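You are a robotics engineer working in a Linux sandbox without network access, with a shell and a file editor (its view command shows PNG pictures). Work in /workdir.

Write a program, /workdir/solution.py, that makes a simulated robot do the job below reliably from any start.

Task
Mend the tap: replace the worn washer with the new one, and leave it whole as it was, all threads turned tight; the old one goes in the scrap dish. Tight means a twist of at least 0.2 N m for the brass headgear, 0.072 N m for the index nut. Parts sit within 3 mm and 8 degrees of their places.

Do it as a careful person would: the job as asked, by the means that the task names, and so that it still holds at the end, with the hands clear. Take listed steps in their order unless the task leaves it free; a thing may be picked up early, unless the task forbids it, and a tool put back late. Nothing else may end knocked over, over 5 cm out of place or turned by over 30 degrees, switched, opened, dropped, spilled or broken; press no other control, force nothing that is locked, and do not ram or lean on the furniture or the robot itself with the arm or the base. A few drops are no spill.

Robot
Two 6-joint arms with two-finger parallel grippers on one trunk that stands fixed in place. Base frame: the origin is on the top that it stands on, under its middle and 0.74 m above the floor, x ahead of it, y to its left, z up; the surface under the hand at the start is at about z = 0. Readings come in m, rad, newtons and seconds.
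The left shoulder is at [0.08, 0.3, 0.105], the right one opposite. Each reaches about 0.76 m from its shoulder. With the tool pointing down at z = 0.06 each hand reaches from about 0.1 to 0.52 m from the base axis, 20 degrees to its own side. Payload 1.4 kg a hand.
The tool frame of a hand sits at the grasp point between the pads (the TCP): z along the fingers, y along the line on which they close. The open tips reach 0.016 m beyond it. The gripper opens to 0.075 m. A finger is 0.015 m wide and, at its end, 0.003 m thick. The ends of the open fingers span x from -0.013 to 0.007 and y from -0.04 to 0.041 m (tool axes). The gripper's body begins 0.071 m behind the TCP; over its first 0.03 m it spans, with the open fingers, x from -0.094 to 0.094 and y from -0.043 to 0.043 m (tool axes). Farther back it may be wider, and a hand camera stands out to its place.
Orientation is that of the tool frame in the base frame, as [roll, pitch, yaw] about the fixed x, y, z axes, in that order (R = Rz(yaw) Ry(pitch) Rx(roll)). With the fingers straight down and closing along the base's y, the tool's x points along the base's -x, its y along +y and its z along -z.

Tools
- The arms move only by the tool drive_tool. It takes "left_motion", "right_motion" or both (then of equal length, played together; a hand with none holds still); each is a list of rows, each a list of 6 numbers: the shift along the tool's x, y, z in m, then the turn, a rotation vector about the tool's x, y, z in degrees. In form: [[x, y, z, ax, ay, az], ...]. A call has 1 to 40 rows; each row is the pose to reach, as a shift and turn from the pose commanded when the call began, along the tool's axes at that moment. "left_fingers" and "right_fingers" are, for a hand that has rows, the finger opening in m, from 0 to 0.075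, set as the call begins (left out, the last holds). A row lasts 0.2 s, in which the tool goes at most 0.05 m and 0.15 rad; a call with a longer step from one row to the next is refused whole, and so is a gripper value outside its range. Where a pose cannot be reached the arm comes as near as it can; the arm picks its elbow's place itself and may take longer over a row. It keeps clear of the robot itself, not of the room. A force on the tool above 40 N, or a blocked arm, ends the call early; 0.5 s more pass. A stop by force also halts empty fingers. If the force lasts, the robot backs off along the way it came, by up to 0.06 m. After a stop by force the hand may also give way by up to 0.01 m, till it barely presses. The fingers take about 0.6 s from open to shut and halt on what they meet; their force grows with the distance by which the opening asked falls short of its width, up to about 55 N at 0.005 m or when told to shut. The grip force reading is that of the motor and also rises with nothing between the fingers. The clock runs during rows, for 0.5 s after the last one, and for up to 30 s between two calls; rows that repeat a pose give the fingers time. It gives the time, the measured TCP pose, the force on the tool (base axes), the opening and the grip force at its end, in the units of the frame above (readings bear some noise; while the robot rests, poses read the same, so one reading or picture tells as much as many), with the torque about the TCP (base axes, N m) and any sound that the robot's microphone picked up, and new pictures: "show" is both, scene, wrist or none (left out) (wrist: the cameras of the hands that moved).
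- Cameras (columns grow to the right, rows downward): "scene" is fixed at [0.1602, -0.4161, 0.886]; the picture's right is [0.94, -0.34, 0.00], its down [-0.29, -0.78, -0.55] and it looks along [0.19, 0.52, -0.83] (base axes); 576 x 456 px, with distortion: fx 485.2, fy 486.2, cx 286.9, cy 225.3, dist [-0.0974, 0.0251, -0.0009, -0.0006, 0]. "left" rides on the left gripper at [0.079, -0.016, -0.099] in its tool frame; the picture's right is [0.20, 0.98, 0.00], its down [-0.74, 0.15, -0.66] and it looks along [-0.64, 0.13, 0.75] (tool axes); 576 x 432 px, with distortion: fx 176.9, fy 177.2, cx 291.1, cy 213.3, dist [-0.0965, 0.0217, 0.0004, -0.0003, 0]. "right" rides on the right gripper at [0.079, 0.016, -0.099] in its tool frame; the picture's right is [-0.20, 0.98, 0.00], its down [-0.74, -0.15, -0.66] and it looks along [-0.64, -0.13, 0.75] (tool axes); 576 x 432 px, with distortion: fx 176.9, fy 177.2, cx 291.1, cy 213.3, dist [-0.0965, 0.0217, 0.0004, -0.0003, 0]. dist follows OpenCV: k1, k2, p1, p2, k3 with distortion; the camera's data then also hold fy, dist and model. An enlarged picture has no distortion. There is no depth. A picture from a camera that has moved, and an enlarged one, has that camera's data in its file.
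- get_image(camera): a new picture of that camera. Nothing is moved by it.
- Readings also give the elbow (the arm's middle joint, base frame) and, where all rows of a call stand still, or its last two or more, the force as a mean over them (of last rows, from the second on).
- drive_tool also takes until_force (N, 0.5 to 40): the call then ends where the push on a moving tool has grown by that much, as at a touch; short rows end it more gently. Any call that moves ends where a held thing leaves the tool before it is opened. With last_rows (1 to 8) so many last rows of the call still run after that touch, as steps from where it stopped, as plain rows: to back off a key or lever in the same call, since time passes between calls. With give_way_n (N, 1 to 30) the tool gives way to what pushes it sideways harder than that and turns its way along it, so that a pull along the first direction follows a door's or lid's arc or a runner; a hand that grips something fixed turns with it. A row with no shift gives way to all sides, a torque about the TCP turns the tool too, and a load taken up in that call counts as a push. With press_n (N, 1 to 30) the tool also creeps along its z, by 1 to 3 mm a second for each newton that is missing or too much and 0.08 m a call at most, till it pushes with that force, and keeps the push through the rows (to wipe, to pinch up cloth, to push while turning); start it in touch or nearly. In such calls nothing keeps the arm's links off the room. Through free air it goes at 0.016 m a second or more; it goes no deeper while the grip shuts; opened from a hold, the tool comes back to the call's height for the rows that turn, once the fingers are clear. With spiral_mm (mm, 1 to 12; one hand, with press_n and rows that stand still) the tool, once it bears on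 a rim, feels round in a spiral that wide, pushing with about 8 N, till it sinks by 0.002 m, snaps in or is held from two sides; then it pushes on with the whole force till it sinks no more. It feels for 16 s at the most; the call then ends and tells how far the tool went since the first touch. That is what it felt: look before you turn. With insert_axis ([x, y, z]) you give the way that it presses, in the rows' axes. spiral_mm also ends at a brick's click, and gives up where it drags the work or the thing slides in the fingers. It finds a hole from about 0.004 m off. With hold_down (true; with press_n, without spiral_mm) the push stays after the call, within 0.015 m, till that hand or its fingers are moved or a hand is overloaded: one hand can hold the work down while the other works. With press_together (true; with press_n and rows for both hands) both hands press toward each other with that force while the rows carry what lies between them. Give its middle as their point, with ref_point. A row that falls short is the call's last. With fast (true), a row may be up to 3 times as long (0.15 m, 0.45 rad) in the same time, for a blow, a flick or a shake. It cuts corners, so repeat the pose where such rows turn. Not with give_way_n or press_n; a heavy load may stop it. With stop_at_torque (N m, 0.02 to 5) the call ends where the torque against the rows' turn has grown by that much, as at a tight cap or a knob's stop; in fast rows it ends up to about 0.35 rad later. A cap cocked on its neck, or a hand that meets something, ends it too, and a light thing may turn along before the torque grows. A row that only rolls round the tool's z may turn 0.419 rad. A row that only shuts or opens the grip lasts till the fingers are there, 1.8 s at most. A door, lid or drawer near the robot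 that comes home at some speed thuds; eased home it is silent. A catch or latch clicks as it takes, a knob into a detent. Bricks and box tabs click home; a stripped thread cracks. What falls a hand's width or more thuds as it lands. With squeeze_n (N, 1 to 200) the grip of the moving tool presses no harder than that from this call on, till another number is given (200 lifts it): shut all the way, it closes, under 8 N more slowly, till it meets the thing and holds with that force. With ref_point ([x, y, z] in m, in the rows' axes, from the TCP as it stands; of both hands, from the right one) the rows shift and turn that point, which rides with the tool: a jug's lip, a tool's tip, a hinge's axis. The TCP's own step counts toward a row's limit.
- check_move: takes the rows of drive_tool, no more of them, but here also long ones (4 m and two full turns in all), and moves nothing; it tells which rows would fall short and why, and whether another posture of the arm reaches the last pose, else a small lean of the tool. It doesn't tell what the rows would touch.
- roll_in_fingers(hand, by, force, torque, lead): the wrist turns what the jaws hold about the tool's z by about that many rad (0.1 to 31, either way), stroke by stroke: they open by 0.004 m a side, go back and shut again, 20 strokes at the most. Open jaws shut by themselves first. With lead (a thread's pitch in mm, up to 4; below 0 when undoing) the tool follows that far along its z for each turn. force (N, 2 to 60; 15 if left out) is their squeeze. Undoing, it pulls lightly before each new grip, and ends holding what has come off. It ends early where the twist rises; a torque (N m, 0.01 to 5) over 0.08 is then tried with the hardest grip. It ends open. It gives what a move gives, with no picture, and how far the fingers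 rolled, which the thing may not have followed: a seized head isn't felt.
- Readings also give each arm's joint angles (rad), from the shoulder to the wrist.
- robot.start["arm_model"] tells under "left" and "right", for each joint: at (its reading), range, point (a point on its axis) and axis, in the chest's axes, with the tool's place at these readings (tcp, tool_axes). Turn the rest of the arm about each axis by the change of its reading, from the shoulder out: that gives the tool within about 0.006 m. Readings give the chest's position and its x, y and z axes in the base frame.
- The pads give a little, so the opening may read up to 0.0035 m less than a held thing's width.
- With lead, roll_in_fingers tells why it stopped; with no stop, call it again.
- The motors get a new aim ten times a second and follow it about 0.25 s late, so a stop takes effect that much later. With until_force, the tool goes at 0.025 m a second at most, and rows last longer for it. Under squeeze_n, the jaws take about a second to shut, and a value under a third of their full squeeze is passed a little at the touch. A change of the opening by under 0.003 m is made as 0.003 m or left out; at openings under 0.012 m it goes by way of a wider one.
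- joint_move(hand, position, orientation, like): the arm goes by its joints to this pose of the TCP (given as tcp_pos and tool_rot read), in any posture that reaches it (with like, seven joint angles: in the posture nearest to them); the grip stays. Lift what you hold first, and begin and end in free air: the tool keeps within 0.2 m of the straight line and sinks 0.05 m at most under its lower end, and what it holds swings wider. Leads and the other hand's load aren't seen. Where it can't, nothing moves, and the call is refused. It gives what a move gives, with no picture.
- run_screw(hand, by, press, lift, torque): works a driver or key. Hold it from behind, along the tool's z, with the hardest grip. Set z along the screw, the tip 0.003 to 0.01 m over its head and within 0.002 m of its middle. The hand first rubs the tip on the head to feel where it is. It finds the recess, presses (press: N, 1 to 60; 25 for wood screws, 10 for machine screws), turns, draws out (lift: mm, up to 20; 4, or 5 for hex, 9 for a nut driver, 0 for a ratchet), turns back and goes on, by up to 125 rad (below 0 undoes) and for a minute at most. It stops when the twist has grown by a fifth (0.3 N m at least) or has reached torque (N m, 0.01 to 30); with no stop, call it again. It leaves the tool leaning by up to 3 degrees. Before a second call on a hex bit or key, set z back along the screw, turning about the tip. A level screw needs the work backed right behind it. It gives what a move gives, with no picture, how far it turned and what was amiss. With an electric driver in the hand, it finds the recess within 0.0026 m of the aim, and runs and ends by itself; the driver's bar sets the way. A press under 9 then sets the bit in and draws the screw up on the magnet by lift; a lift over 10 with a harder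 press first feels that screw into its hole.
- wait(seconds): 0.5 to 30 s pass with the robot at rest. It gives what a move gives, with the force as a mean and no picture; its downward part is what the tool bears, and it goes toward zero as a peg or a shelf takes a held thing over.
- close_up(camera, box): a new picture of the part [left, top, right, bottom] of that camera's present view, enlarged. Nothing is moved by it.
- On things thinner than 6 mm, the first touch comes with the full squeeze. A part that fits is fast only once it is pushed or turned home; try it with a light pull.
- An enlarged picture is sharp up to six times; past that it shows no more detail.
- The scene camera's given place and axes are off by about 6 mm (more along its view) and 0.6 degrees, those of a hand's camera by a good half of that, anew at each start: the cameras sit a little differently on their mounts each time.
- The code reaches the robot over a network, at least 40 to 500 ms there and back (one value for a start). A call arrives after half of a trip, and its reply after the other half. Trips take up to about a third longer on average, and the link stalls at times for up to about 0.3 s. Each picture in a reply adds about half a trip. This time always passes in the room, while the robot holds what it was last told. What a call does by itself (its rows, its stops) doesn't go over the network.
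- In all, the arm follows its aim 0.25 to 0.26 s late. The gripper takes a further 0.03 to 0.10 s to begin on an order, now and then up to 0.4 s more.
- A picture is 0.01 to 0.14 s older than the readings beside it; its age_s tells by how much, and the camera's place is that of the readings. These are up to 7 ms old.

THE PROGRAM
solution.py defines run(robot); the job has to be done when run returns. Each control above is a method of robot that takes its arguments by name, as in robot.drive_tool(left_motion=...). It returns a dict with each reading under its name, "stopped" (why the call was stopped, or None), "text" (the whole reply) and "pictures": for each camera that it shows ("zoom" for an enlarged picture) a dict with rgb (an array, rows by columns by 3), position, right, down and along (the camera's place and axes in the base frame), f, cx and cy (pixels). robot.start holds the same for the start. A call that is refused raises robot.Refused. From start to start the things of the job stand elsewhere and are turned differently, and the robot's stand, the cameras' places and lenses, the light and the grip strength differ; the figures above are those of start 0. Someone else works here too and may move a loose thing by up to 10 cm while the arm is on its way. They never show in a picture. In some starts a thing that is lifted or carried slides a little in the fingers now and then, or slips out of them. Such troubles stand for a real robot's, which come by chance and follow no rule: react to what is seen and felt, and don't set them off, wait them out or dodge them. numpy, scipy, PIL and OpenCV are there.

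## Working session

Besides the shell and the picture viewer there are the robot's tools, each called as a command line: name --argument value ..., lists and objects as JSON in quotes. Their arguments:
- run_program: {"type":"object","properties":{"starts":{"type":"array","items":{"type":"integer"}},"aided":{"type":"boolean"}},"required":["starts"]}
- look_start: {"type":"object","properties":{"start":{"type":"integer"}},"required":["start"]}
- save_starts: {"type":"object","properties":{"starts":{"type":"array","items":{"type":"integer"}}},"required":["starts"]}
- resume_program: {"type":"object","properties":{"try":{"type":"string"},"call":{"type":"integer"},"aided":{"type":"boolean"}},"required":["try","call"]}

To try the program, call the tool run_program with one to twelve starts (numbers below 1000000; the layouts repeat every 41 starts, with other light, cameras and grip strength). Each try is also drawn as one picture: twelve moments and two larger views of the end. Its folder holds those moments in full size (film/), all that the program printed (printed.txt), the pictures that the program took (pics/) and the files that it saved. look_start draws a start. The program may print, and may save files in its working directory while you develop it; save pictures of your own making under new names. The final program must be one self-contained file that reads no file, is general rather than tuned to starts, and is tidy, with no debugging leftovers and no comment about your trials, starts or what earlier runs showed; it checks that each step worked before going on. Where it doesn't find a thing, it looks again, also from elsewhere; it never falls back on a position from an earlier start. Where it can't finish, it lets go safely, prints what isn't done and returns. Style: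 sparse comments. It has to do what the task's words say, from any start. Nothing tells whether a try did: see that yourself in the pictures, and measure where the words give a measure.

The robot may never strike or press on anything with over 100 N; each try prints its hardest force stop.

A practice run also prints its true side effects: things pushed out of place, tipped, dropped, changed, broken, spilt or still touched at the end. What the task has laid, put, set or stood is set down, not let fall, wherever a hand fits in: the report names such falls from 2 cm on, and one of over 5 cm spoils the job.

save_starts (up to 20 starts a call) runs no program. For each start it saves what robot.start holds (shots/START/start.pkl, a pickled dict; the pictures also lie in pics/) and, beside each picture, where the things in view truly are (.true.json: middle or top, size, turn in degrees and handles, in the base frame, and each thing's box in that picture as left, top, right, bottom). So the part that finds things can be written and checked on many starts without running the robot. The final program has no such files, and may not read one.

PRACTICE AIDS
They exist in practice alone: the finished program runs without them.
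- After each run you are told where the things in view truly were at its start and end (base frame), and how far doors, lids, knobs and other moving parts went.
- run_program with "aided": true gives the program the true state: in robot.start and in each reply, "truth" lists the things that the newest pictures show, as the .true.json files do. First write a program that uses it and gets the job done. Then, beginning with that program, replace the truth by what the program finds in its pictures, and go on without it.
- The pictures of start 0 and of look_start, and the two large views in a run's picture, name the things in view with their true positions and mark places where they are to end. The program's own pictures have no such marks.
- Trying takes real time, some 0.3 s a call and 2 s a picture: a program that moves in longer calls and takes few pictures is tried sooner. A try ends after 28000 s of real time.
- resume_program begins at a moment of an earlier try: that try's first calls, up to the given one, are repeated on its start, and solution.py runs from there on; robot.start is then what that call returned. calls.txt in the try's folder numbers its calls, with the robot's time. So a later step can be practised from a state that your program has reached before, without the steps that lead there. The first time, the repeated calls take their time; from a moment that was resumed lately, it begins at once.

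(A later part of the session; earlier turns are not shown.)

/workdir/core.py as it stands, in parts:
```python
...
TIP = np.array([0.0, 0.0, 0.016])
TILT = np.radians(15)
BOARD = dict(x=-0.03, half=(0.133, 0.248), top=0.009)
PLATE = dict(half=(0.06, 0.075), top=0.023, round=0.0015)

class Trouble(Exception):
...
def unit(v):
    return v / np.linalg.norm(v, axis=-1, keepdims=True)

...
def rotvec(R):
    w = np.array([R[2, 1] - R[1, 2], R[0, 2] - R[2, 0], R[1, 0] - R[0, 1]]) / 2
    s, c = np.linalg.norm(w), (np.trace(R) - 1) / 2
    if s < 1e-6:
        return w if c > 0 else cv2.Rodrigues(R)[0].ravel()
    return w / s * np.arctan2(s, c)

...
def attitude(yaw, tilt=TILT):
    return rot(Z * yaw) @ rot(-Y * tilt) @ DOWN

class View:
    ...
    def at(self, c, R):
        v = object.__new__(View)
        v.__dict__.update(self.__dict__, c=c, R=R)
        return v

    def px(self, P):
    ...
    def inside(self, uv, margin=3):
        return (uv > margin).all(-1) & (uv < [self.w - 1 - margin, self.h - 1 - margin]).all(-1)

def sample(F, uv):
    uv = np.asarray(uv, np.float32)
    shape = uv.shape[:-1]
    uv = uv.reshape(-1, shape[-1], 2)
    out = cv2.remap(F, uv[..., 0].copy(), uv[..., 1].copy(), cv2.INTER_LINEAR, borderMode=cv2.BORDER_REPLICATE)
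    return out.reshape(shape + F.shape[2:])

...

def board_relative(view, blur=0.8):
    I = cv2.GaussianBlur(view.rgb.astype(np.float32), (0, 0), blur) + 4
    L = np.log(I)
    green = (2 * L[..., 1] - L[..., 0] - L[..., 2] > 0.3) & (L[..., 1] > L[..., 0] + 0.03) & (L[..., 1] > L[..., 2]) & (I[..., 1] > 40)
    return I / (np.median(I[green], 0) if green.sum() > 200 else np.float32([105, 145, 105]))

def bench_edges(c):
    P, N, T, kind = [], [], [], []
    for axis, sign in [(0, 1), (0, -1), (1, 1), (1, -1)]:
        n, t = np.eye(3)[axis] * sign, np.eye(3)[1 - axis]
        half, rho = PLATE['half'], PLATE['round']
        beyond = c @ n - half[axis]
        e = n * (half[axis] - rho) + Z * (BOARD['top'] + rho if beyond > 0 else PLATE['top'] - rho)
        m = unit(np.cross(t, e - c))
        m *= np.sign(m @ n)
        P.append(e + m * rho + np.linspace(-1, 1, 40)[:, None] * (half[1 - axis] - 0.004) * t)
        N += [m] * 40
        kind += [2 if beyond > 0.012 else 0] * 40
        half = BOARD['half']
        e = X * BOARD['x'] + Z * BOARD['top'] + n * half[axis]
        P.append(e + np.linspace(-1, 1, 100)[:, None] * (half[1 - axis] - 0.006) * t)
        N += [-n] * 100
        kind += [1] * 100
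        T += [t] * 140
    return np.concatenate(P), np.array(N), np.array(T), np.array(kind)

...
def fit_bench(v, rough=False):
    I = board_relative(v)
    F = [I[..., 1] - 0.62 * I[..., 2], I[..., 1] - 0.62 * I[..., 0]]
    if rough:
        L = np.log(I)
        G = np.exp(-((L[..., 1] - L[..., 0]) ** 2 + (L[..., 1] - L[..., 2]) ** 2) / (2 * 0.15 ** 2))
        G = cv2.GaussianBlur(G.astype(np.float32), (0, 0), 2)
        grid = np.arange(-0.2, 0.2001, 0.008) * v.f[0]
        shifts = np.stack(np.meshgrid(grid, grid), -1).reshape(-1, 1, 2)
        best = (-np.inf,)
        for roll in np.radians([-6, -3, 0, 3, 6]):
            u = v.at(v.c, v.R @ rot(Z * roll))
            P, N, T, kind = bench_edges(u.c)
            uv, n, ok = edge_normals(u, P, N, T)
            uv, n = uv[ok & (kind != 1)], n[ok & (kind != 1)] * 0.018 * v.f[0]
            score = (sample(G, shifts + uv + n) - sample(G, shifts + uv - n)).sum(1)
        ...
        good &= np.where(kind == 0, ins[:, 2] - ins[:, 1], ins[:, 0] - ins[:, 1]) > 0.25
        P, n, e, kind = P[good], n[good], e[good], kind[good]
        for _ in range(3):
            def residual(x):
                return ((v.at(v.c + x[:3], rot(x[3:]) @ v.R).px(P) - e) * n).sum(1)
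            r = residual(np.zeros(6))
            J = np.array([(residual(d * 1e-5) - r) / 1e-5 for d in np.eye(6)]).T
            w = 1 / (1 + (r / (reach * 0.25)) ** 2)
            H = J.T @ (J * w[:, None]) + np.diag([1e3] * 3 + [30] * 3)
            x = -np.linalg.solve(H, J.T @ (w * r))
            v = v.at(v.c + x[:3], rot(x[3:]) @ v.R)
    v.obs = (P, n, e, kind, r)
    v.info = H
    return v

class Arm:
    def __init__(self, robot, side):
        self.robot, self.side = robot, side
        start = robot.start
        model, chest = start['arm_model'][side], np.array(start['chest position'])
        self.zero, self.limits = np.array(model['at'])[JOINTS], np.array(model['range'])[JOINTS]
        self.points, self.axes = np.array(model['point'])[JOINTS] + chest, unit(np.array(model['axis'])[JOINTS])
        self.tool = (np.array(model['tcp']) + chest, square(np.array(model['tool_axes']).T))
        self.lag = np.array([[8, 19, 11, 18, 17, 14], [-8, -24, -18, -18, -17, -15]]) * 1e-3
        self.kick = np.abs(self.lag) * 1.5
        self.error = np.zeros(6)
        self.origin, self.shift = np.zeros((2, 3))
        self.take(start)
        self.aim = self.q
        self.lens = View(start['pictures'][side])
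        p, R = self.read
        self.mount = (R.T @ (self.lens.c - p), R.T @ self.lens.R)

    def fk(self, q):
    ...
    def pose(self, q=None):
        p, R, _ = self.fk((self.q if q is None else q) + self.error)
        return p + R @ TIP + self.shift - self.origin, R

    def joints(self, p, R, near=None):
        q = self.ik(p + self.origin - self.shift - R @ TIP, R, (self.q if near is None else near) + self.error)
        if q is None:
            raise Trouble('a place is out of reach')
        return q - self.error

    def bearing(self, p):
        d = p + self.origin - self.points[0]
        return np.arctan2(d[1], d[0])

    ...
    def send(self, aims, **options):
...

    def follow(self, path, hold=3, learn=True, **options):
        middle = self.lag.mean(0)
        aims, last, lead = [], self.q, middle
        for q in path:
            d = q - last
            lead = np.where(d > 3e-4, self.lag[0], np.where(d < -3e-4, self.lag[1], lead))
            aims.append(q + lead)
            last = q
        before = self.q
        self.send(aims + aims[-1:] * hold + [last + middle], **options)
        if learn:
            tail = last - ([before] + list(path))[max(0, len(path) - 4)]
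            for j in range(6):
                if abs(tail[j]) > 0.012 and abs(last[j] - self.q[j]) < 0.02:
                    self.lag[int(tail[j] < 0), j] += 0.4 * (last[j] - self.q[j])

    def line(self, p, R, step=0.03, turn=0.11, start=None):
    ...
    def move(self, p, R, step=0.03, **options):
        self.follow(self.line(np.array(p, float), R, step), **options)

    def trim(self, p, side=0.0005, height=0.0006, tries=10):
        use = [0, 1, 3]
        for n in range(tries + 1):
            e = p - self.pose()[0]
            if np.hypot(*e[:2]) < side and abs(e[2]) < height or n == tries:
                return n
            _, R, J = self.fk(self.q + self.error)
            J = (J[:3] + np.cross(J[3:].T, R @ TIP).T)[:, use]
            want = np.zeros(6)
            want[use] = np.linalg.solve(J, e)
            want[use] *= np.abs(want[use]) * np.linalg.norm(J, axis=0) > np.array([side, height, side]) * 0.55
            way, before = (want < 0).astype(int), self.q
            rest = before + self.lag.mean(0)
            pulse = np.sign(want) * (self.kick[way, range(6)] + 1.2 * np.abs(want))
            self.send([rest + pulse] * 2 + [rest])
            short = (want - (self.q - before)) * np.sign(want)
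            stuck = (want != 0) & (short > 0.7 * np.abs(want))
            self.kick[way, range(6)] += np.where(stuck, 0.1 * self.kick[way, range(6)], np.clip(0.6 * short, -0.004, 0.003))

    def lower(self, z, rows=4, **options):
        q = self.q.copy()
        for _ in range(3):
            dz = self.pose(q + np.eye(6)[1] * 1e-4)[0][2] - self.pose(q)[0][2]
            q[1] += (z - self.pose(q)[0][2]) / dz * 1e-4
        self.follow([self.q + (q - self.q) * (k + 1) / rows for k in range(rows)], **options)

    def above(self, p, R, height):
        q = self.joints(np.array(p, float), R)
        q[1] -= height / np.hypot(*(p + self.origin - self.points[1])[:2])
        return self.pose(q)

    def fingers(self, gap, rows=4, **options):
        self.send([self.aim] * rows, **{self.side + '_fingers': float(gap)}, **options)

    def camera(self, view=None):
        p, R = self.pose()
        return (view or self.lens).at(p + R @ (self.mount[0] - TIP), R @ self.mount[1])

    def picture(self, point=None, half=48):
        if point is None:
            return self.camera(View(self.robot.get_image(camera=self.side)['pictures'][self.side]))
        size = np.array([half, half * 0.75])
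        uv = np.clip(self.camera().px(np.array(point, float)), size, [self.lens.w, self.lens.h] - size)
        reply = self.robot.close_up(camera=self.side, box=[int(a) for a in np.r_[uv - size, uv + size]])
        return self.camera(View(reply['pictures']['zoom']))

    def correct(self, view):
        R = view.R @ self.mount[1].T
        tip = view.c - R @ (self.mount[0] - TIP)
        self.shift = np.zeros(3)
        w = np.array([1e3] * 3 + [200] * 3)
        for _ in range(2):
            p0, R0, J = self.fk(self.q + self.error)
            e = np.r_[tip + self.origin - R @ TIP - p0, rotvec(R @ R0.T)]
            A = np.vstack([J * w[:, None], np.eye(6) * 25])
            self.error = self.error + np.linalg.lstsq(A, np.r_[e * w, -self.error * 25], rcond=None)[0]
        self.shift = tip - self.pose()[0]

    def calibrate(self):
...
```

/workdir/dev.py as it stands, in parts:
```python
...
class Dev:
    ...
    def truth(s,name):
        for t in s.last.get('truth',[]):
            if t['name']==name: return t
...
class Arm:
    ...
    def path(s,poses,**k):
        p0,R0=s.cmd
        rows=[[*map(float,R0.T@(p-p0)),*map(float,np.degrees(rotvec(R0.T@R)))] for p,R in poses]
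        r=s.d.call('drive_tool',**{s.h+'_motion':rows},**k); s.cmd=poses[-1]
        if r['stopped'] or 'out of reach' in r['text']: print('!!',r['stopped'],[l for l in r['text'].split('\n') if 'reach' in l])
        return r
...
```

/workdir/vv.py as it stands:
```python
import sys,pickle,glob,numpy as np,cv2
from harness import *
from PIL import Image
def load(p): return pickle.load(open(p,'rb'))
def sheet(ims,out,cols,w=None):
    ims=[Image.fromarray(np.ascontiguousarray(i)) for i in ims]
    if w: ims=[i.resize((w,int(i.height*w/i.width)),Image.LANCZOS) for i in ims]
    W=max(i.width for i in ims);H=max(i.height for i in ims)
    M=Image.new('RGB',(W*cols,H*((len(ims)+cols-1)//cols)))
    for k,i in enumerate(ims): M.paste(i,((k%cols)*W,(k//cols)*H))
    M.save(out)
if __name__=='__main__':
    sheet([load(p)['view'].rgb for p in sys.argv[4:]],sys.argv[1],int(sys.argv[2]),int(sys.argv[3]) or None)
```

View /tmp/a.png

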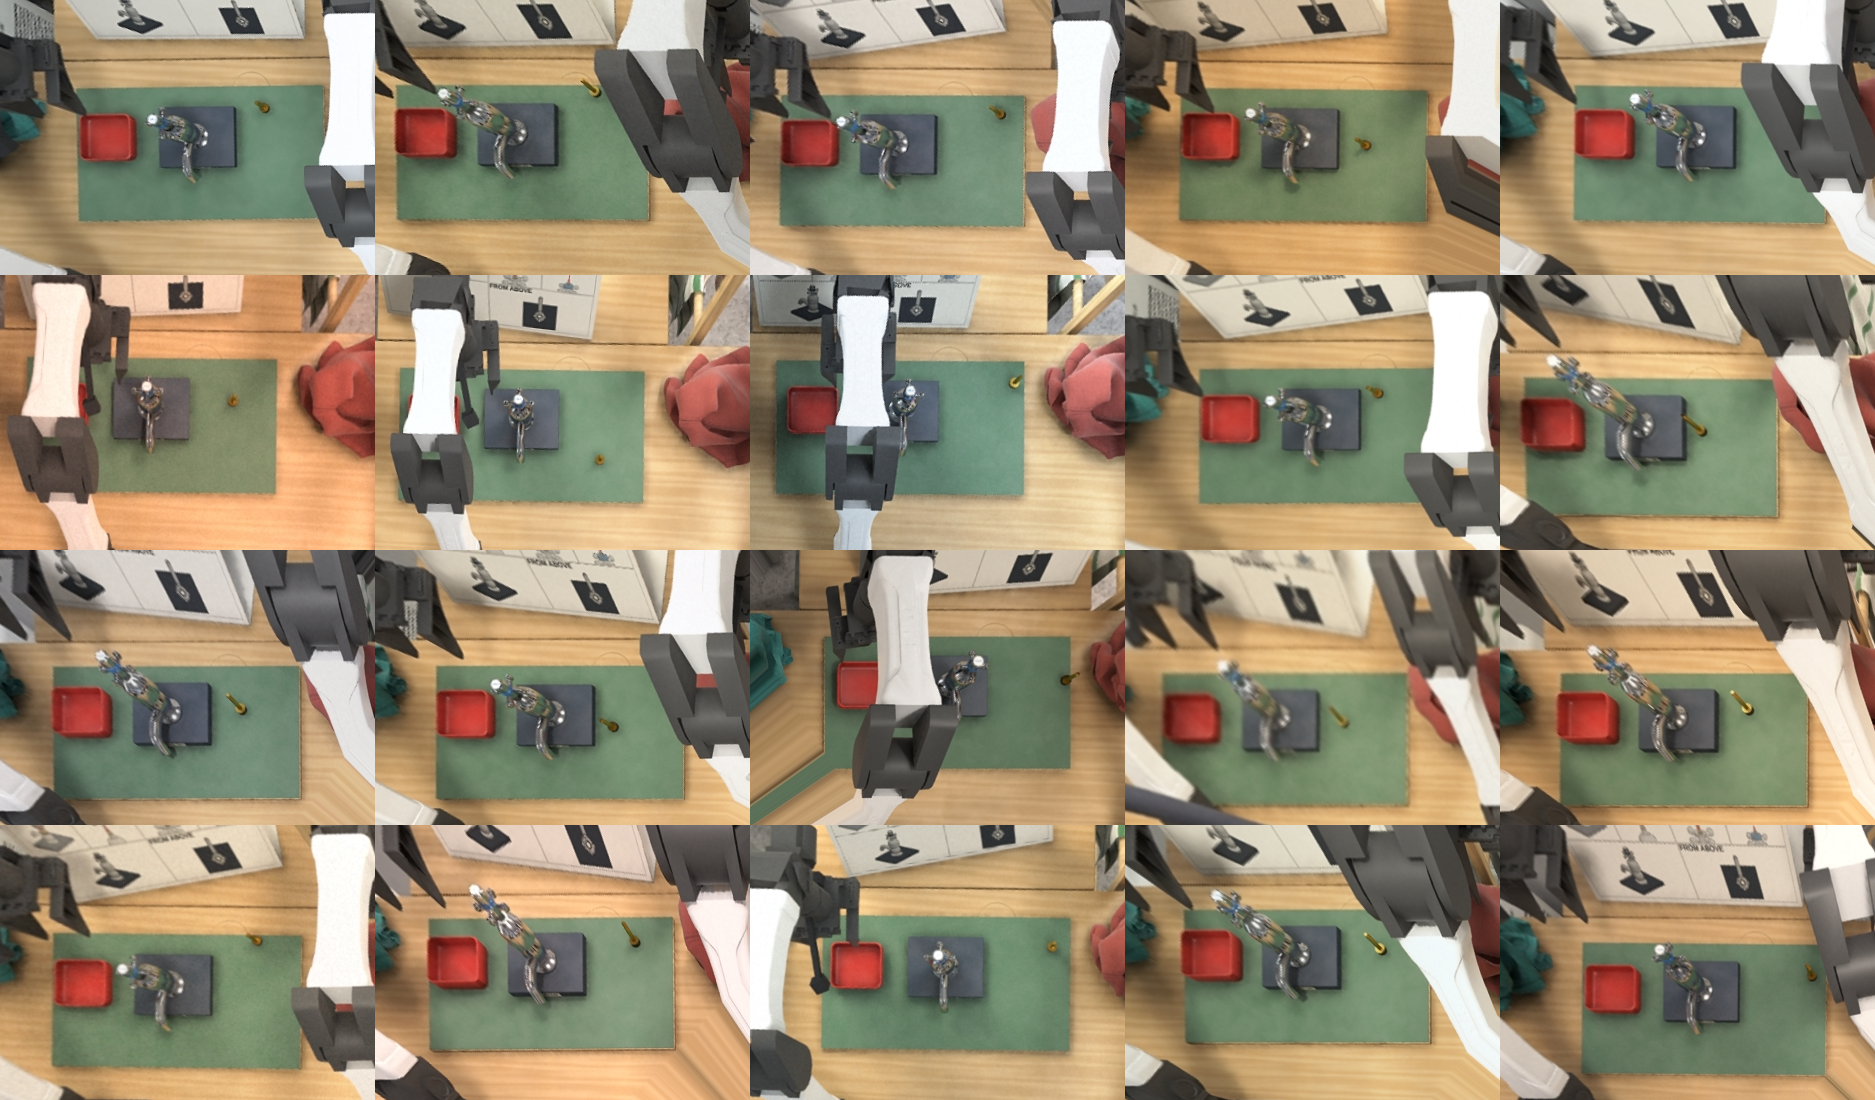

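```bash
cd /workdir && python - <<'E'
src=open('core.py').read()
def sub(a,b,n=1):
    global src
    assert src.count(a)>=1,a
    src=src.replace(a,b) if n==0 else src.replace(a,b,n)
# colour helpers
a=src.index('def board_relative'); b=src.index('def bench_edges')
src=src[:a]+'''def board_colour(view):
    I = cv2.GaussianBlur(view.rgb.astype(np.float32), (0, 0), 1) + 4
    r, g, b = np.log(I).transpose(2, 0, 1)
    green = (2 * g - r - b > 0.3) & (g > r + 0.03) & (g > b) & (I[..., 1] > 40)
    return np.median(I[green], 0) if green.sum() > 200 else np.float32([105, 145, 105])

def balanced(view, blur=0.8):
    return (cv2.GaussianBlur(view.rgb.astype(np.float32), (0, 0), blur) + 4) / view.board

def tints(I):
    L = np.log(I)
    return L[..., 0] - L[..., 1], L[..., 2] - L[..., 1]

def greenness(I):
    a, b = tints(I)
    return np.exp(-(a * a + b * b) / (2 * 0.15 ** 2))

def is_red(I):
    a, b = tints(I)
    return (a > 1) & (b > -0.3)

def is_blue(I):
    a, b = tints(I)
    return (b - a > 0.85) & (b > 0.5)

def is_brass(I):
    a, b = tints(I)
    return (b < -0.45) & (a > 0.2)

def blobs(mask, least):
    n, labels, stats, _ = cv2.connectedComponentsWithStats(mask.astype(np.uint8))
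    return [labels == k for k in np.argsort(-stats[:, 4]) if k and stats[k, 4] >= least]

def find_bench(view):
    view.board = board_colour(view)
    step = 0.004
    x, y = np.arange(-0.1, 0.85, step), np.arange(-0.8, 0.8, step)
    uv = view.px(x[:, None, None] * X + y[None, :, None] * Y + Z * 0.012)
    green = np.float32(sample(greenness(balanced(view)), uv) * view.inside(uv))
    u, w = np.meshgrid(np.arange(-50, 51) * step, np.arange(-72, 73) * step, indexing='ij')
    beyond = np.maximum(np.abs(u - BOARD['x']) - BOARD['half'][0], np.abs(w) - BOARD['half'][1])
    pattern = np.where(beyond < 0, 1, -1.0 * (beyond < 0.035))
    pattern[(np.abs(u) < PLATE['half'][0]) & (np.abs(w) < PLATE['half'][1])] = -3
    score = cv2.filter2D(green, -1, np.float32(pattern), borderType=cv2.BORDER_CONSTANT) / (pattern > 0).sum()
    i, j = np.unravel_index(score.argmax(), score.shape)
    return np.array([x[i], y[j], 0]), score[i, j]

'''+src[b:]
sub("    I = board_relative(v)\n","    v.board = board_colour(v)\n    I, first = balanced(v), v\n")
sub("""        L = np.log(I)
        G = np.exp(-((L[..., 1] - L[..., 0]) ** 2 + (L[..., 1] - L[..., 2]) ** 2) / (2 * 0.15 ** 2))
        G = cv2.GaussianBlur(G.astype(np.float32), (0, 0), 2)
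""","        G = cv2.GaussianBlur(greenness(I), (0, 0), 2)\n")
sub("""            H = J.T @ (J * w[:, None]) + np.diag([1e3] * 3 + [30] * 3)
            x = -np.linalg.solve(H, J.T @ (w * r))
""","""            prior = np.repeat([1e3, 30] if rough else [3e4, 700], 3)
            moved = np.r_[v.c - first.c, rotvec(v.R @ first.R.T)]
            H = J.T @ (J * w[:, None]) + np.diag(prior)
            x = -np.linalg.solve(H, J.T @ (w * r) + prior * moved)
""")
sub("    v.obs = (P, n, e, kind, r)\n","    v.obs = (P, n, e, kind, r)\n    v.support = int((np.abs(r) < 0.7).sum())\n")
sub("        self.error = np.zeros(6)\n","        self.error = np.zeros(6)\n        self.point, self.load, self.board = TIP, 0.0, np.float32([105, 145, 105])\n")
sub("        return p + R @ TIP + self.shift - self.origin, R","        return p + R @ self.point + self.shift - self.origin, R")
sub("""self.shift - R @ TIP, R, (self.q if near is None else near) + self.error)
        if q is None:
""","""self.shift - R @ self.point, R, (self.q if near is None else near) + self.error)
        if q is None or (np.abs(q - self.error - self.limits.mean(1)) > np.ptp(self.limits, axis=1) / 2 - 0.03).any():
""")
sub("""    def follow(self, path, hold=3, learn=True, **options):
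        middle = self.lag.mean(0)
""","""    def sag(self, q):
        return self.load * self.fk(q)[2][2] / STIFFNESS if self.load else 0

    def follow(self, path, hold=3, learn=True, **options):
        middle = self.lag.mean(0)
""")
sub("aims.append(q + lead)","aims.append(q + lead + self.sag(q))")
sub("[last + middle], **options)","[last + middle + self.sag(last)], **options)")
sub("R @ TIP).T)[:, use]","R @ self.point).T)[:, use]")
sub("rest = before + self.lag.mean(0)","rest = before + self.lag.mean(0) + self.sag(before)")
sub("""        return (view or self.lens).at(p + R @ (self.mount[0] - TIP), R @ self.mount[1])""",
"""        view = (view or self.lens).at(p + R @ (self.mount[0] - self.point), R @ self.mount[1])
        view.board = self.board
        return view""")
sub("""        tip = view.c - R @ (self.mount[0] - TIP)
""","""        tip = view.c - R @ (self.mount[0] - self.point)
""")
sub("e = np.r_[tip + self.origin - R @ TIP - p0","e = np.r_[tip + self.origin - R @ self.point - p0")
sub("TILT = np.radians(15)\n","TILT = np.radians(15)\nSTIFFNESS = np.array([80, 90, 80, 15, 15, 10])\n")
open('base.py','w').write(src)
E
cat > /tmp/s3.py <<'E'
import sys; sys.path.insert(0,'/workdir')
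from base import *
import json,pickle
np.set_printoptions(precision=1,suppress=True)
for k in range(20):
    s=pickle.load(open(f'shots/{k}/start.pkl','rb')); v=View(s['pictures']['scene'])
    d={t['name']:t for t in json.load(open(f'/workdir/shots/{k}/pics/000_scene.true.json'))['things']}
    o,sc=find_bench(v); print(k,(o-d['index nut']['centre'])[:2]*1000,round(sc,2),v.board)
E
python /tmp/s3.py
```

```text
0 [1. 4.] 0.71 [105.2 134.4 112.6]
1 [ 1. 16.] 0.64 [110.3 137.7 109.6]
2 [-15.   4.] 0.7 [115.1 143.2 119.7]
3 [-3. -2.] 0.72 [116.1 132.6  96.5]
4 [ 1. 12.] 0.56 [111.6 139.3 113.4]
5 [ 5. -4.] 0.6 [127.8 137.2 105. ]
6 [-15.   8.] 0.59 [119.6 149.  124.7]
7 [1. 0.] 0.59 [104.8 137.8 118.6]
8 [-15.  12.] 0.64 [112.2 138.  108.2]
9 [15.  4.] 0.64 [124.2 149.3 117.6]
10 [-5.  2.] 0.69 [111.2 137.2 116.4]
11 [ -9. -10.] 0.68 [114.7 140.3 111.5]
12 [1. 4.] 0.54 [ 96.6 116.9  92.8]
13 [-17. -12.] 0.61 [120.7 142.9 111.6]
14 [-21. -10.] 0.66 [123.3 141.  106.9]
15 [3. 2.] 0.72 [117.8 139.3 106.3]
16 [-7.  2.] 0.69 [128.5 148.7 121. ]
17 [-11.   8.] 0.77 [108.6 136.5 108.9]
18 [ 5. -2.] 0.61 [116.7 142.3 112.4]
19 [-9. -4.] 0.72 [104.9 124.2  98.9]
```

```bash
cd /workdir && sed -i 's/grid = np.arange(-0.2, 0.2001, 0.008)/grid = np.arange(-0.28, 0.2801, 0.008)/' base.py && cat > tap.py <<'E'
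from base import *

SEAL = dict(z=0.069, width=0.036)
RING = dict(z=0.1295, width=0.0215, height=0.005)
FOOT = dict(z=0.059, free=0.0645, width=0.02, height=0.009)
NUT_GRIP = 0.1358
STEM_GRIP = 0.0305
WASHER_SEAT = 0.045
STAND = np.array([0.042, 0.055, PLATE['top']])
SWING = np.radians(50)
PITCH = 0.002
SIDE = np.radians(72)

def heading(a):
    return np.array([np.cos(a), np.sin(a), 0.0])

class Profile:
    """An upright, metric picture of the plane through the tap's axis."""
    step = 2e-4

    def __init__(self, view):
        self.view = view
        self.towards = unit(-view.c * [1, 1, 0])
        self.across = np.cross(self.towards, Z)
        self.u, self.z = np.arange(-0.05, 0.05, self.step), np.arange(0.04, 0.185, self.step)
        uv = view.px(self.point(self.u[None, :, None], self.z[:, None, None]))
        self.I = np.where(view.inside(uv, 0)[..., None], sample(balanced(view), uv), np.float32(1))

    def point(self, u, z):
        return u * self.across + z * Z

    def match(self, mask, width, height):
        w, h = (int(a / self.step / 2) * 2 + 1 for a in (width, height))
        pattern = np.pad(np.ones((h, w), np.float32), 8, constant_values=-1)
        score = cv2.filter2D(np.float32(mask), -1, pattern / (w * h), borderType=cv2.BORDER_CONSTANT)
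        i, j = np.nonzero(blobs(score > score.max() - 0.01, 1)[0])
        return self.point(self.u[j].mean(), self.z[i].mean()), score.max()

    def front(self, P, radius):
        return P + (self.view.c - P) * radius / np.linalg.norm(self.view.c[:2]) * Z

    def ring(self):
        P, score = self.match(is_blue(self.I), RING['width'], RING['height'])
        return self.front(P, 0.0085) if score > 0.35 else None

    def foot(self):
        P, score = self.match(is_brass(self.I), FOOT['width'], FOOT['height'])
        return P if score > 0.2 else None

    def seal(self):
        for blob in blobs(is_red(self.I), 1000):
            i, j = np.nonzero(blob)
            u, z = self.u[j], self.z[i]
            ends = [self.point(e, z[np.abs(u - e) < 0.0025].mean()) for e in np.percentile(u, [0.1, 99.9])]
            if 0.031 < np.ptp(u) < 0.042 and np.ptp(z) < 0.013:
                return ends

    def true_view(self):
        ends = self.seal()
        if ends is None:
            return None
        span = ends[1] - ends[0]
        Q = rot(np.cross(unit(span), self.across))
        return self.view.at(Z * SEAL['z'] + Q @ (self.view.c - np.mean(ends, 0)) * SEAL['width'] / np.linalg.norm(span), Q @ self.view.R)

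class Job:
    def __init__(self, robot):
        self.robot = robot
        self.hand, self.eye = Arm(robot, 'left'), Arm(robot, 'right')
        self.lean = TILT
        self.sight = None

    def look(self, arm, rough=False):
        v = fit_bench(arm.picture(), rough)
        arm.board = v.board
        if v.support > 40:
            arm.correct(v)
        return v

    def upright(self, p, swing=0.0, lean=None):
        return attitude(self.hand.bearing(np.array(p, float)) + swing, self.lean if lean is None else lean)

    def go(self, p, **options):
        """Moves the hand through free air, leaning it only as far as its reach asks."""
        for lean in np.arange(self.lean, 0.9, 0.04):
            try:
                path = self.hand.line(np.array(p, float), self.upright(p, lean=lean))
            except Trouble:
                continue
            return self.hand.follow(path, **options)
        raise Trouble('a place is out of reach')

    def rise(self, z, **options):
        self.go([*self.hand.pose()[0][:2], z], **options)

    def find_tap(self):
        hand, eye = self.hand, self.eye
        origin, score = find_bench(View(self.robot.start['pictures']['scene']))
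        p = eye.pose()[0]
        eye.move([p[0], p[1], 0.22], attitude(0, 0.5))
        self.rise(0.2)
        hand.origin = origin
        P = np.array([-0.05, 0, 0.2])
        hand.move(P, self.upright(P, lean=0.4))
        seen = hand.picture()
        v = fit_bench(seen, True)
        hand.origin = eye.origin = origin + 0.6 * (seen.c - v.c) * [1, 1, 0]
        hand.correct(v)

    def find_fingertips(self):
        for spot in [(-0.12, -0.1), (-0.14, -0.17), (-0.02, -0.16)]:
            self.go([*spot, 0.19])
            self.go([*spot, 0.08])
            done = self.hand.calibrate()
            self.rise(0.19)
            if done:
                return
        raise Trouble('the fingertips were not found')

    def watch(self):
        d = heading(SIDE)
        self.eye.move(-d * 0.16 + Z * 0.2, attitude(SIDE, 0.55))
        self.look(self.eye, True)
        self.eye.move(-d * 0.14 + Z * 0.097, attitude(SIDE + 0.11, 0.97))
        self.sight = self.eye.camera()

    def stand_back(self):
        eye = self.eye
        eye.move(-heading(SIDE) * 0.16 + Z * 0.22, attitude(SIDE, 0.55))
        eye.move(eye.points[0] * [1, 1, 0] + [0.26, -0.05, 0.26] - eye.origin, attitude(-0.2, 0.6))

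    def profile(self, level=True):
        size = np.array([58, 43.5])
        uv = self.eye.lens.at(self.sight.c, self.sight.R).px(Z * 0.112)
        v = View(self.robot.close_up(camera=self.eye.side, box=[int(a) for a in np.r_[uv - size, uv + size]])['pictures']['zoom'])
        v.board = self.eye.board
        seen = Profile(v.at(self.sight.c, self.sight.R))
        for _ in range(2 * level):
            self.sight = seen.true_view() or seen.view
            seen = Profile(self.sight)
        return seen

    def hold(self, seen, low, high, length):
        """Works from now on with the held thing's lower end, `length` under `low` on the line from `high`."""
        hand = self.hand
        p, R = hand.pose()
        c = seen.view.c
        low, high = (c + (P - c) * ((p - c) @ R[:, 1]) / ((P - c) @ R[:, 1]) for P in (low, high))
        up = unit(high - low)
        hand.point = hand.point + R.T @ (low - up * length - p)
        self.lean = np.arctan2(-up @ R[:, 0], -up @ R[:, 2])

    def gauge_top(self):
        seen = self.profile()
        ring, foot = seen.ring(), seen.foot()
        if ring is None or foot is None:
            raise Trouble('the headgear is not seen under the fingers')
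        foot = ring + unit(foot - ring) * 0.066
        self.hold(seen, foot, ring, 0.0045)

    def let_go(self, gap):
        self.hand.fingers(gap)
        self.hand.point, self.hand.load, self.lean = TIP, 0.0, TILT

    def reach(self, P, gap, height=0.018, swing=0.0):
        hand = self.hand
        p, R = hand.above(P, self.upright(P, swing), height)
        hand.move(p, R, left_fingers=gap)
        self.look(hand)
        hand.trim(p, 0.001, 0.002)
        hand.lower(P[2] + 0.001)
        hand.trim(P, 0.0008)

    def turn(self, z0, z1, a0, a1, **options):
        n, q, path = int(abs(a1 - a0) / 0.12) + 1, self.hand.q, []
        for k in np.arange(1, n + 1) / n:
            q = self.hand.joints(Z * (z0 + (z1 - z0) * k), self.upright(Z, a0 + (a1 - a0) * k), q)
            path.append(q)
        self.hand.follow(path, **options)

    def grip_nut(self, squeeze):
        self.hand.fingers(0, squeeze_n=squeeze)

    def unscrew(self):
        hand, z = self.hand, NUT_GRIP
        self.go([0, 0, 0.17])
        self.look(hand)
        self.reach(Z * z, 0.032, swing=-SWING)
        for stroke in range(20):
            end = SWING if stroke < 12 else 0.0
            top = min(z + PITCH * (end + SWING) / (2 * np.pi), NUT_GRIP + FOOT['free'] - FOOT['z'])
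            self.grip_nut(200)
            self.turn(z, top, -SWING, end, learn=False)
            z = top
            if not end:
                before = hand.pose()[0][2]
                hand.send([hand.aim - np.eye(6)[1] * 0.06] * 4)
                if hand.pose()[0][2] - before > 0.0035:
                    return
            hand.fingers(0.03)
            self.turn(z, z, end, -SWING)
            hand.trim(Z * z, 0.0015, 0.001)
        raise Trouble('the headgear does not come free')

    def lift_top(self):
        hand = self.hand
        hand.load = 2.5
        hand.lower(NUT_GRIP + 0.018)
        self.gauge_top()
        hand.trim(Z * hand.pose()[0][2], 0.001, 0.003)
        hand.move(Z * 0.094, self.upright(Z), step=0.005)
        self.gauge_top()

    def set_down(self, P, gap, press):
        hand = self.hand
        p, R = hand.above(P, self.upright(P), 0.008)
        hand.move(p, R, step=0.015)
        hand.trim(p, 0.001, 0.002)
        hand.lower(P[2] - press)
        self.let_go(gap)

    def park_top(self):
        self.go(STAND * [1, 1, 0] + Z * 0.094)
        self.look(self.hand)
        self.set_down(STAND, 0.04, 0.003)
        self.rise(0.15)

    def scrap_worn(self):
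        hand = self.hand
        self.go([0, 0, 0.13])
        self.look(hand)
        self.reach(Z * (WASHER_SEAT + STEM_GRIP), 0.022)
        hand.fingers(0, squeeze_n=20)
        self.profile()
        hand.move(Z * 0.095, self.upright(Z), step=0.005)
        hand.move(Z * 0.115, self.upright(Z), step=0.005)
        self.profile()
        self.rise(0.16)
        dish = self.find_dish()
        self.go(dish + Z * 0.15)
        self.go(dish + Z * 0.08)
        self.look(hand)
        dish = self.find_dish()
        self.set_down(dish + Z * STEM_GRIP, 0.025, 0.001)
        self.rise(0.16)

    def fetch_new(self):
        hand = self.hand
        self.stand_back()
        self.go([0, -0.1, 0.17])
        self.look(hand)
        P = self.find_washer() + Z * STEM_GRIP
        for self.lean in np.arange(TILT, 0.9, 0.04):
            try:
                hand.joints(P + heading(hand.bearing(P)) * 0.02 + Z * 0.04, self.upright(P))
                break
            except Trouble:
                pass
        self.go(P + Z * 0.09)
        self.go(P + Z * 0.035)
        self.look(hand)
        P = self.find_washer() + Z * STEM_GRIP
        self.reach(P, 0.024)
        hand.picture(P - Z * 0.012)
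        hand.fingers(0, squeeze_n=20)
        self.rise(0.16)
        self.go([0, 0, 0.15])
        self.go([0, 0, 0.115])
        self.look(hand)
        self.watch()
        self.profile()
E
cat > devkit.py <<'E'
"""Development wrapper: records every reply, replays them offline, prints the truth."""
import pickle,os,sys,time,glob,numpy as np,cv2,traceback
np.set_printoptions(precision=1,suppress=True,linewidth=220)
def pack(r):
    r=dict(r); r['pictures']={k:dict(p,rgb=cv2.imencode('.png',np.asarray(p['rgb']))[1]) for k,p in (r.get('pictures') or {}).items()}; return r
def unpack(r):
    r=dict(r); r['pictures']={k:dict(p,rgb=cv2.imdecode(p['rgb'],1)) for k,p in r['pictures'].items()}; return r
def records(path):
    out=[]
    with open(path,'rb') as f:
        while True:
            try: out.append(pickle.load(f))
            except EOFError: return out
class End(BaseException): pass
class Rec:
    def __init__(s,robot,old=None,upto=None,quiet=False):
        s.r=robot; s.n=0; s.truth={}; s.fresh={}; s.quiet=quiet
        s.old=records(old)[:None if upto is None else upto+1] if old else []
        s.Refused=robot.Refused if robot else RuntimeError
        s.f=open('log.pkl','wb') if robot else None
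        s.start=unpack(s.old[0][2]) if s.old else robot.start
        s.note('start',{},s.start)
    def note(s,name,k,r):
        for t in r.get('truth') or []: s.truth[t['name']]=t; s.fresh[t['name']]=s.n
        s.last=r
        if s.f: pickle.dump(s.old[s.n] if s.n<len(s.old) else (name,k,pack(r)),s.f); s.f.flush()
    @property
    def live(s): return s.r is None or s.n>=len(s.old)-1
    def __getattr__(s,name):
        if name.startswith('__'): raise AttributeError
        def f(**k):
            if s.n+1<len(s.old):
                n0,k0,r=s.old[s.n+1]
                if n0!=name: raise End(f'replay differs at {s.n+1}: {name} for {n0}')
                r=unpack(r)
            elif s.r is None: raise End('end of log')
            else: r=getattr(s.r,name)(**k)
            s.n+=1; s.note(name,k,r)
            if name in ('drive_tool','wait','joint_move') and s.live and not s.quiet:
                for l in r['text'].split('\n'):
                    if not l.startswith(('t:','left_','right_','chest','left joints','right joints')) and l.strip(): print('  ##',s.n,l[:160])
            return r
        return f
def say(rob,*a):
    if rob.live: print(rob.n,*a)
def state(arm):
    p,R=arm.pose(); yaw=np.degrees(np.arctan2(-R[0,1],R[1,1]))
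    return f"p {p*1000} yaw {yaw:.0f} tilt {np.degrees(np.arctan2(-R[2,0],-R[2,2])):.1f} side {np.degrees(np.arcsin(R[2,1])):.1f} gap {arm.gap*1000:.1f} Tz {arm.torque[2]:.2f}"
def true(rob,*names):
    o=np.array(rob.start_tap); out=[]
    for n in names:
        t=[v for k,v in rob.truth.items() if n in k]; f=[v for k,v in rob.fresh.items() if n in k]
        if t: t=t[0]; out.append(f"{n}{'' if f[0]>=rob.n-1 else '(old)'} {np.round((np.array(t['centre'])-o)*1000).astype(int)} y{t['yaw']:.0f} t{t['tilt']:.0f}")
    return ' | '.join(out)
def trace(cls,name,after):
    f=getattr(cls,name)
    def g(self,*a,**k):
        r=f(self,*a,**k); after(self,r,*a,**k); return r
    setattr(cls,name,g)
def tap_of(rob):
    rob.start_tap=np.r_[rob.truth['index nut']['centre'][:2],0] if 'index nut' in rob.truth else np.zeros(3)
E
cat > dev1.py <<'E'
from devkit import *
from tap import *
trace(Job,'look',lambda J,v,arm,*a: say(J.robot,'look',arm.side,v.support,state(arm)))
trace(Job,'gauge_top',lambda J,r: say(J.robot,'gauge',state(J.hand),'point',J.hand.point*1000,f'lean {np.degrees(J.lean):.1f}','cam',J.sight.c*1000,true(J.robot,'headgear','seal','worn')))
trace(Job,'reach',lambda J,r,P,*a,**k: say(J.robot,'reach',P*1000,state(J.hand)))
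trace(Job,'let_go',lambda J,r,*a,**k: say(J.robot,'let go',state(J.hand)))
trace(Job,'grip_nut',lambda J,r,*a,**k: say(J.robot,'grip',state(J.hand)))
for n in ['find_tap','find_fingertips','watch','unscrew','lift_top','park_top','scrap_worn','fetch_new']:
    trace(Job,n,lambda J,r,n=n: say(J.robot,'==',n,state(J.hand)))
def thing(J,name,z):
    t=J.robot.truth[name]; P=np.r_[(np.array(t['centre'])-J.robot.start_tap)[:2],z]; J.hand.picture(P+Z*.015,72); return P
Job.find_dish=lambda J: thing(J,'scrap dish',.013)
Job.find_washer=lambda J: thing(J,'new washer',.009)
def main(rob):
    tap_of(rob); J=Job(rob)
    J.find_tap(); say(rob,'origin',(J.hand.origin-rob.start_tap)*1000); J.find_fingertips(); J.watch(); J.unscrew(); J.lift_top(); J.park_top(); J.scrap_worn(); J.fetch_new()
E
cat > solution.py <<'E'
import sys; sys.path.insert(0,'/workdir')
from dev1 import *
def run(robot):
    main(Rec(robot))
E
```

```text
(no output)
```

run_program --starts '[0]' --aided true

```text
start 0: the program crashed; ended at 212 s after 85 calls; force stops 0; side effects: tap index is still touched; picture: runs/021_start0/film.png
truly, at the start (base frame, m): new washer middle [0.433, -0.032, 0.029], turned -34.0 degrees; brass headgear middle [0.375, 0.1, 0.1], turned -90.0 degrees; chrome shroud middle [0.375, 0.1, 0.086], turned -90.0 degrees; cross handle middle [0.375, 0.1, 0.121], turned -90.0 degrees; marker ring middle [0.375, 0.1, 0.129], turned -90.0 degrees; index nut middle [0.375, 0.1, 0.139], turned -90.0 degrees; tap scrap top [0.375, 0.275, 0.013], turned -90.0 degrees; red shorts middle [0.411, -0.294, 0.033], its own corners (two of the hem, then the upper outer ends) [[0.363, -0.284, 0.001], [0.369, -0.402, 0.001], [0.478, -0.414, 0.005], [0.504,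 -0.266, 0.003]], the middle of its top edge [0.433, -0.371, 0.001], 18% lying open; scrap dish middle [0.375, 0.275, 0.02], turned -90.0 degrees; spare tap body middle [0.358, 0.1, 0.039], turned -90.0 degrees; tap mending board middle [0.345, 0.1, 0.005], turned -90.0 degrees; teal t-shirt middle [0.419, 0.525, 0.035], its own corners (two of the hem, then the upper outer ends) [[0.338, 0.53, 0.002], [0.414, 0.548, 0.001], [0.435, 0.427, 0.001], [0.358, 0.598, 0.003]], the middle of its top edge [0.511, 0.472, 0.002], 17% lying open; tea towel middle [0.722, -0.261, 0.191], its own corners [[0.856, -0.25, 0.088], [0.611, -0.25, 0.066], [0.593, -0.272, 0.082], [0.833, -0.266, 0.065]], 10% lying open; tap leaflet middle [0.673, 0.097, 0.133], turned -91.0 degrees; tea towel middle [0.784, -0.259, -0.104], its own corners [[0.927, -0.249, -0.205], [0.661, -0.246, -0.229], [0.642, -0.265, -0.205], [0.913, -0.268, -0.225]], 10% lying open
truly, at the end (base frame, m): new washer middle [0.433, -0.032, 0.029], turned -34.0 degrees; fibre seal middle [0.375, 0.1, 0.069], turned -90.0 degrees; brass headgear middle [0.374, 0.099, 0.134], turned 73.0 degrees; chrome shroud middle [0.374, 0.099, 0.12], turned 73.0 degrees; cross handle middle [0.375, 0.098, 0.155], turned 74.0 degrees; marker ring middle [0.375, 0.098, 0.163], turned 75.0 degrees; index nut middle [0.375, 0.098, 0.173], turned 77.0 degrees; worn washer middle [0.375, 0.1, 0.065], turned -90.0 degrees; tap scrap top [0.375, 0.275, 0.013], turned -90.0 degrees; spare tap body middle [0.358, 0.1, 0.039], turned -90.0 degrees; tap mending board middle [0.345, 0.1, 0.005], turned -90.0 degrees; scrap dish middle [0.375, 0.275, 0.02], turned -90.0 degrees; red shorts middle [0.411, -0.294, 0.033], its own corners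 (two of the hem, then the upper outer ends) [[0.363, -0.284, 0.001], [0.369, -0.402, 0.001], [0.478, -0.414, 0.004], [0.504, -0.266, 0.003]], the middle of its top edge [0.433, -0.371, 0.001], 18% lying open; tap leaflet middle [0.673, 0.097, 0.133], turned -91.0 degrees
2 Tz 0.04
26 reach [  0.    0.  135.8] p [  0.4   0.3 135.6] yaw -82 tilt 15.4 side -0.4 gap 32.2 Tz 0.03
27 grip p [  0.9   0.5 135.6] yaw -81 tilt 15.4 side -0.4 gap 18.6 Tz 0.05
31 grip p [  1.2  -0.1 136.7] yaw -82 tilt 15.2 side 0.4 gap 18.8 Tz 0.00
35 grip p [  0.8   1.  137.6] yaw -82 tilt 14.9 side 0.4 gap 18.8 Tz -0.02
39 grip p [  1.8   0.5 137.3] yaw -81 tilt 14.9 side 0.4 gap 18.6 Tz 0.02
43 grip p [  1.2  -0.5 137.5] yaw -82 tilt 15.0 side 0.5 gap 18.6 Tz 0.04
47 grip p [  1.4   0.4 138.5] yaw -82 tilt 14.8 side 0.4 gap 18.8 Tz -0.01
51 grip p [  1.1  -0.4 138.9] yaw -82 tilt 15.2 side 0.2 gap 18.8 Tz 0.01
55 grip p [  1.2   0.1 139.8] yaw -82 tilt 15.0 side 0.4 gap 18.6 Tz 0.03
59 grip p [  1.    0.5 140.3] yaw -82 tilt 14.8 side 0.5 gap 18.6 Tz -0.02
63 grip p [  1.4   0.1 141.4] yaw -82 tilt 15.1 side 0.4 gap 18.8 Tz 0.00
67 grip p [  0.9  -0.5 141.7] yaw -82 tilt 15.2 side 0.5 gap 18.8 Tz -0.06
71 grip p [  0.7  -0.5 141.4] yaw -82 tilt 15.1 side 0.1 gap 18.6 Tz 0.02
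75 grip p [  0.5  -0.8 141.9] yaw -82 tilt 15.0 side 0.1 gap 18.6 Tz 0.02
77 == unscrew p [  0.7   0.5 148.3] yaw -32 tilt 16.3 side 0.0 gap 18.6 Tz 0.01
79 gauge p [ 1.5  0.7 75.5] yaw -32 tilt 16.9 side 0.1 gap 18.6 Tz -0.02 point [21.5  0.  89.9] lean 13.1 cam [-103.9 -281.9   95.6] headgear [  0   0 115] y74 t2 | seal [ 0  0 69] y-90 t0 | worn [ 0  0 65] y-90 t1
Traceback (most recent call last):
  File "solution.py", line 4, in run
    main(Rec(robot))
    ~~~~^^^^^^^^^^^^
  File "/workdir/dev1.py", line 16, in main
    J.find_tap(); say(rob,'origin',(J.hand.origin-rob.start_tap)*1000); J.find_fingertips(); J.watch(); J.unscrew(); J.lift_top(); J.park_top(); J.scrap_worn(); J.fetch_new()
                                                                                                                     ~~~~~~~~~~^^
  File "/workdir/devkit.py", line 58, in g
    r=f(self,*a,**k); after(self,r,*a,**k); return r
  File "/workdir/tap.py", line 212, in lift_top
    self.gauge_top()
    ~~~~~~~~~~~~~~^^
  File "/workdir/devkit.py", line 58, in g
    r=f(self,*a,**k); after(self,r,*a,**k); return r
  File "/workdir/tap.py", line 157, in gauge_top
    raise Trouble('the headgear is not seen under the fingers')
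base.Trouble: the headgear is not seen under the fingers
```

```bash
cd /workdir && head -14 runs/021_start0/printed.txt | cut -c1-200; cat > rp.py <<'E'
"""replay helper: python rp.py RUN  -> Job with all Profiles in PROF"""
import sys; sys.path.insert(0,'/workdir')
from devkit import *
from vv import sheet
import tap
PROF=[]
trace(tap.Job,'profile',lambda J,r,*a,**k: PROF.append((J.robot.n,r)))
def shown(p,masks=True):
    im=np.clip(p.I*p.view.board,0,255).astype(np.uint8)[::-1].copy()
    if masks:
        for f,c in [(tap.is_red,(255,255,0)),(tap.is_blue,(0,255,255)),(tap.is_brass,(255,0,255))]:
            cs,_=cv2.findContours(f(p.I)[::-1].astype(np.uint8),cv2.RETR_LIST,cv2.CHAIN_APPROX_NONE); cv2.drawContours(im,cs,-1,c,1)
    return im
def replay(run,main,quiet=True):
    rob=Rec(None,f'/workdir/runs/{run}/log.pkl',quiet=quiet)
    out=sys.stdout
    if quiet: sys.stdout=open('/dev/null','w')
    try: main(rob)
    except (End,Exception) as e: print('ended:',repr(e),file=out)
    sys.stdout=out
    return rob
E
python - <<'E'
from rp import *
import dev1
replay('021_start0',dev1.main)
sheet([shown(p) for n,p in PROF],'/tmp/a.png',3)
for n,p in PROF: print(n,p.match(tap.is_blue(p.I),.0215,.005),p.match(tap.is_brass(p.I),.02,.009))
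E
```

```text
4 == find_tap p [-58.1   7.3 200.6] yaw -35 tilt 22.5 side 0.4 gap 75.1 Tz 0.03
4 origin [6.9 2.3 0. ]
8 == find_fingertips p [-120.7  -99.2  190.6] yaw -56 tilt 15.1 side -0.0 gap 75.1 Tz 0.01
  ## 9 right hand out of reach, approached as far as the arm can: row 12 (row 12: the arm would meet the other arm; short by 0.019 m and 0.105 rad)
10 look right 310 p [ -26.2 -193.9  196.7] yaw 61 tilt 28.9 side 0.4 gap 74.5 Tz -0.12
11 == watch p [-120.7  -99.2  190.6] yaw -56 tilt 15.1 side -0.0 gap 75.1 Tz 0.01
13 look left 276 p [  6.9  -1.9 168.1] yaw -31 tilt 15.2 side 0.2 gap 75.1 Tz 0.03
15 look left 282 p [  0.4   1.5 152.9] yaw -81 tilt 17.4 side 1.9 gap 32.2 Tz 0.04
26 reach [  0.    0.  135.8] p [  0.4   0.3 135.6] yaw -82 tilt 15.4 side -0.4 gap 32.2 Tz 0.03
27 grip p [  0.9   0.5 135.6] yaw -81 tilt 15.4 side -0.4 gap 18.6 Tz 0.05
31 grip p [  1.2  -0.1 136.7] yaw -82 tilt 15.2 side 0.4 gap 18.8 Tz 0.00
35 grip p [  0.8   1.  137.6] yaw -82 tilt 14.9 side 0.4 gap 18.8 Tz -0.02
39 grip p [  1.8   0.5 137.3] yaw -81 tilt 14.9 side 0.4 gap 18.6 Tz 0.02
43 grip p [  1.2  -0.5 137.5] yaw -82 tilt 15.0 side 0.5 gap 18.6 Tz 0.04
ended: Trouble('the headgear is not seen under the fingers')
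79 (array([-0.  ,  0.  ,  0.15]), np.float32(0.36523363)) (array([ 0.  , -0.  ,  0.08]), np.float32(0.7337734))
85 (array([-0.  ,  0.  ,  0.17]), np.float32(0.2871028)) (array([-0. ,  0. ,  0.1]), np.float32(0.789879))
```

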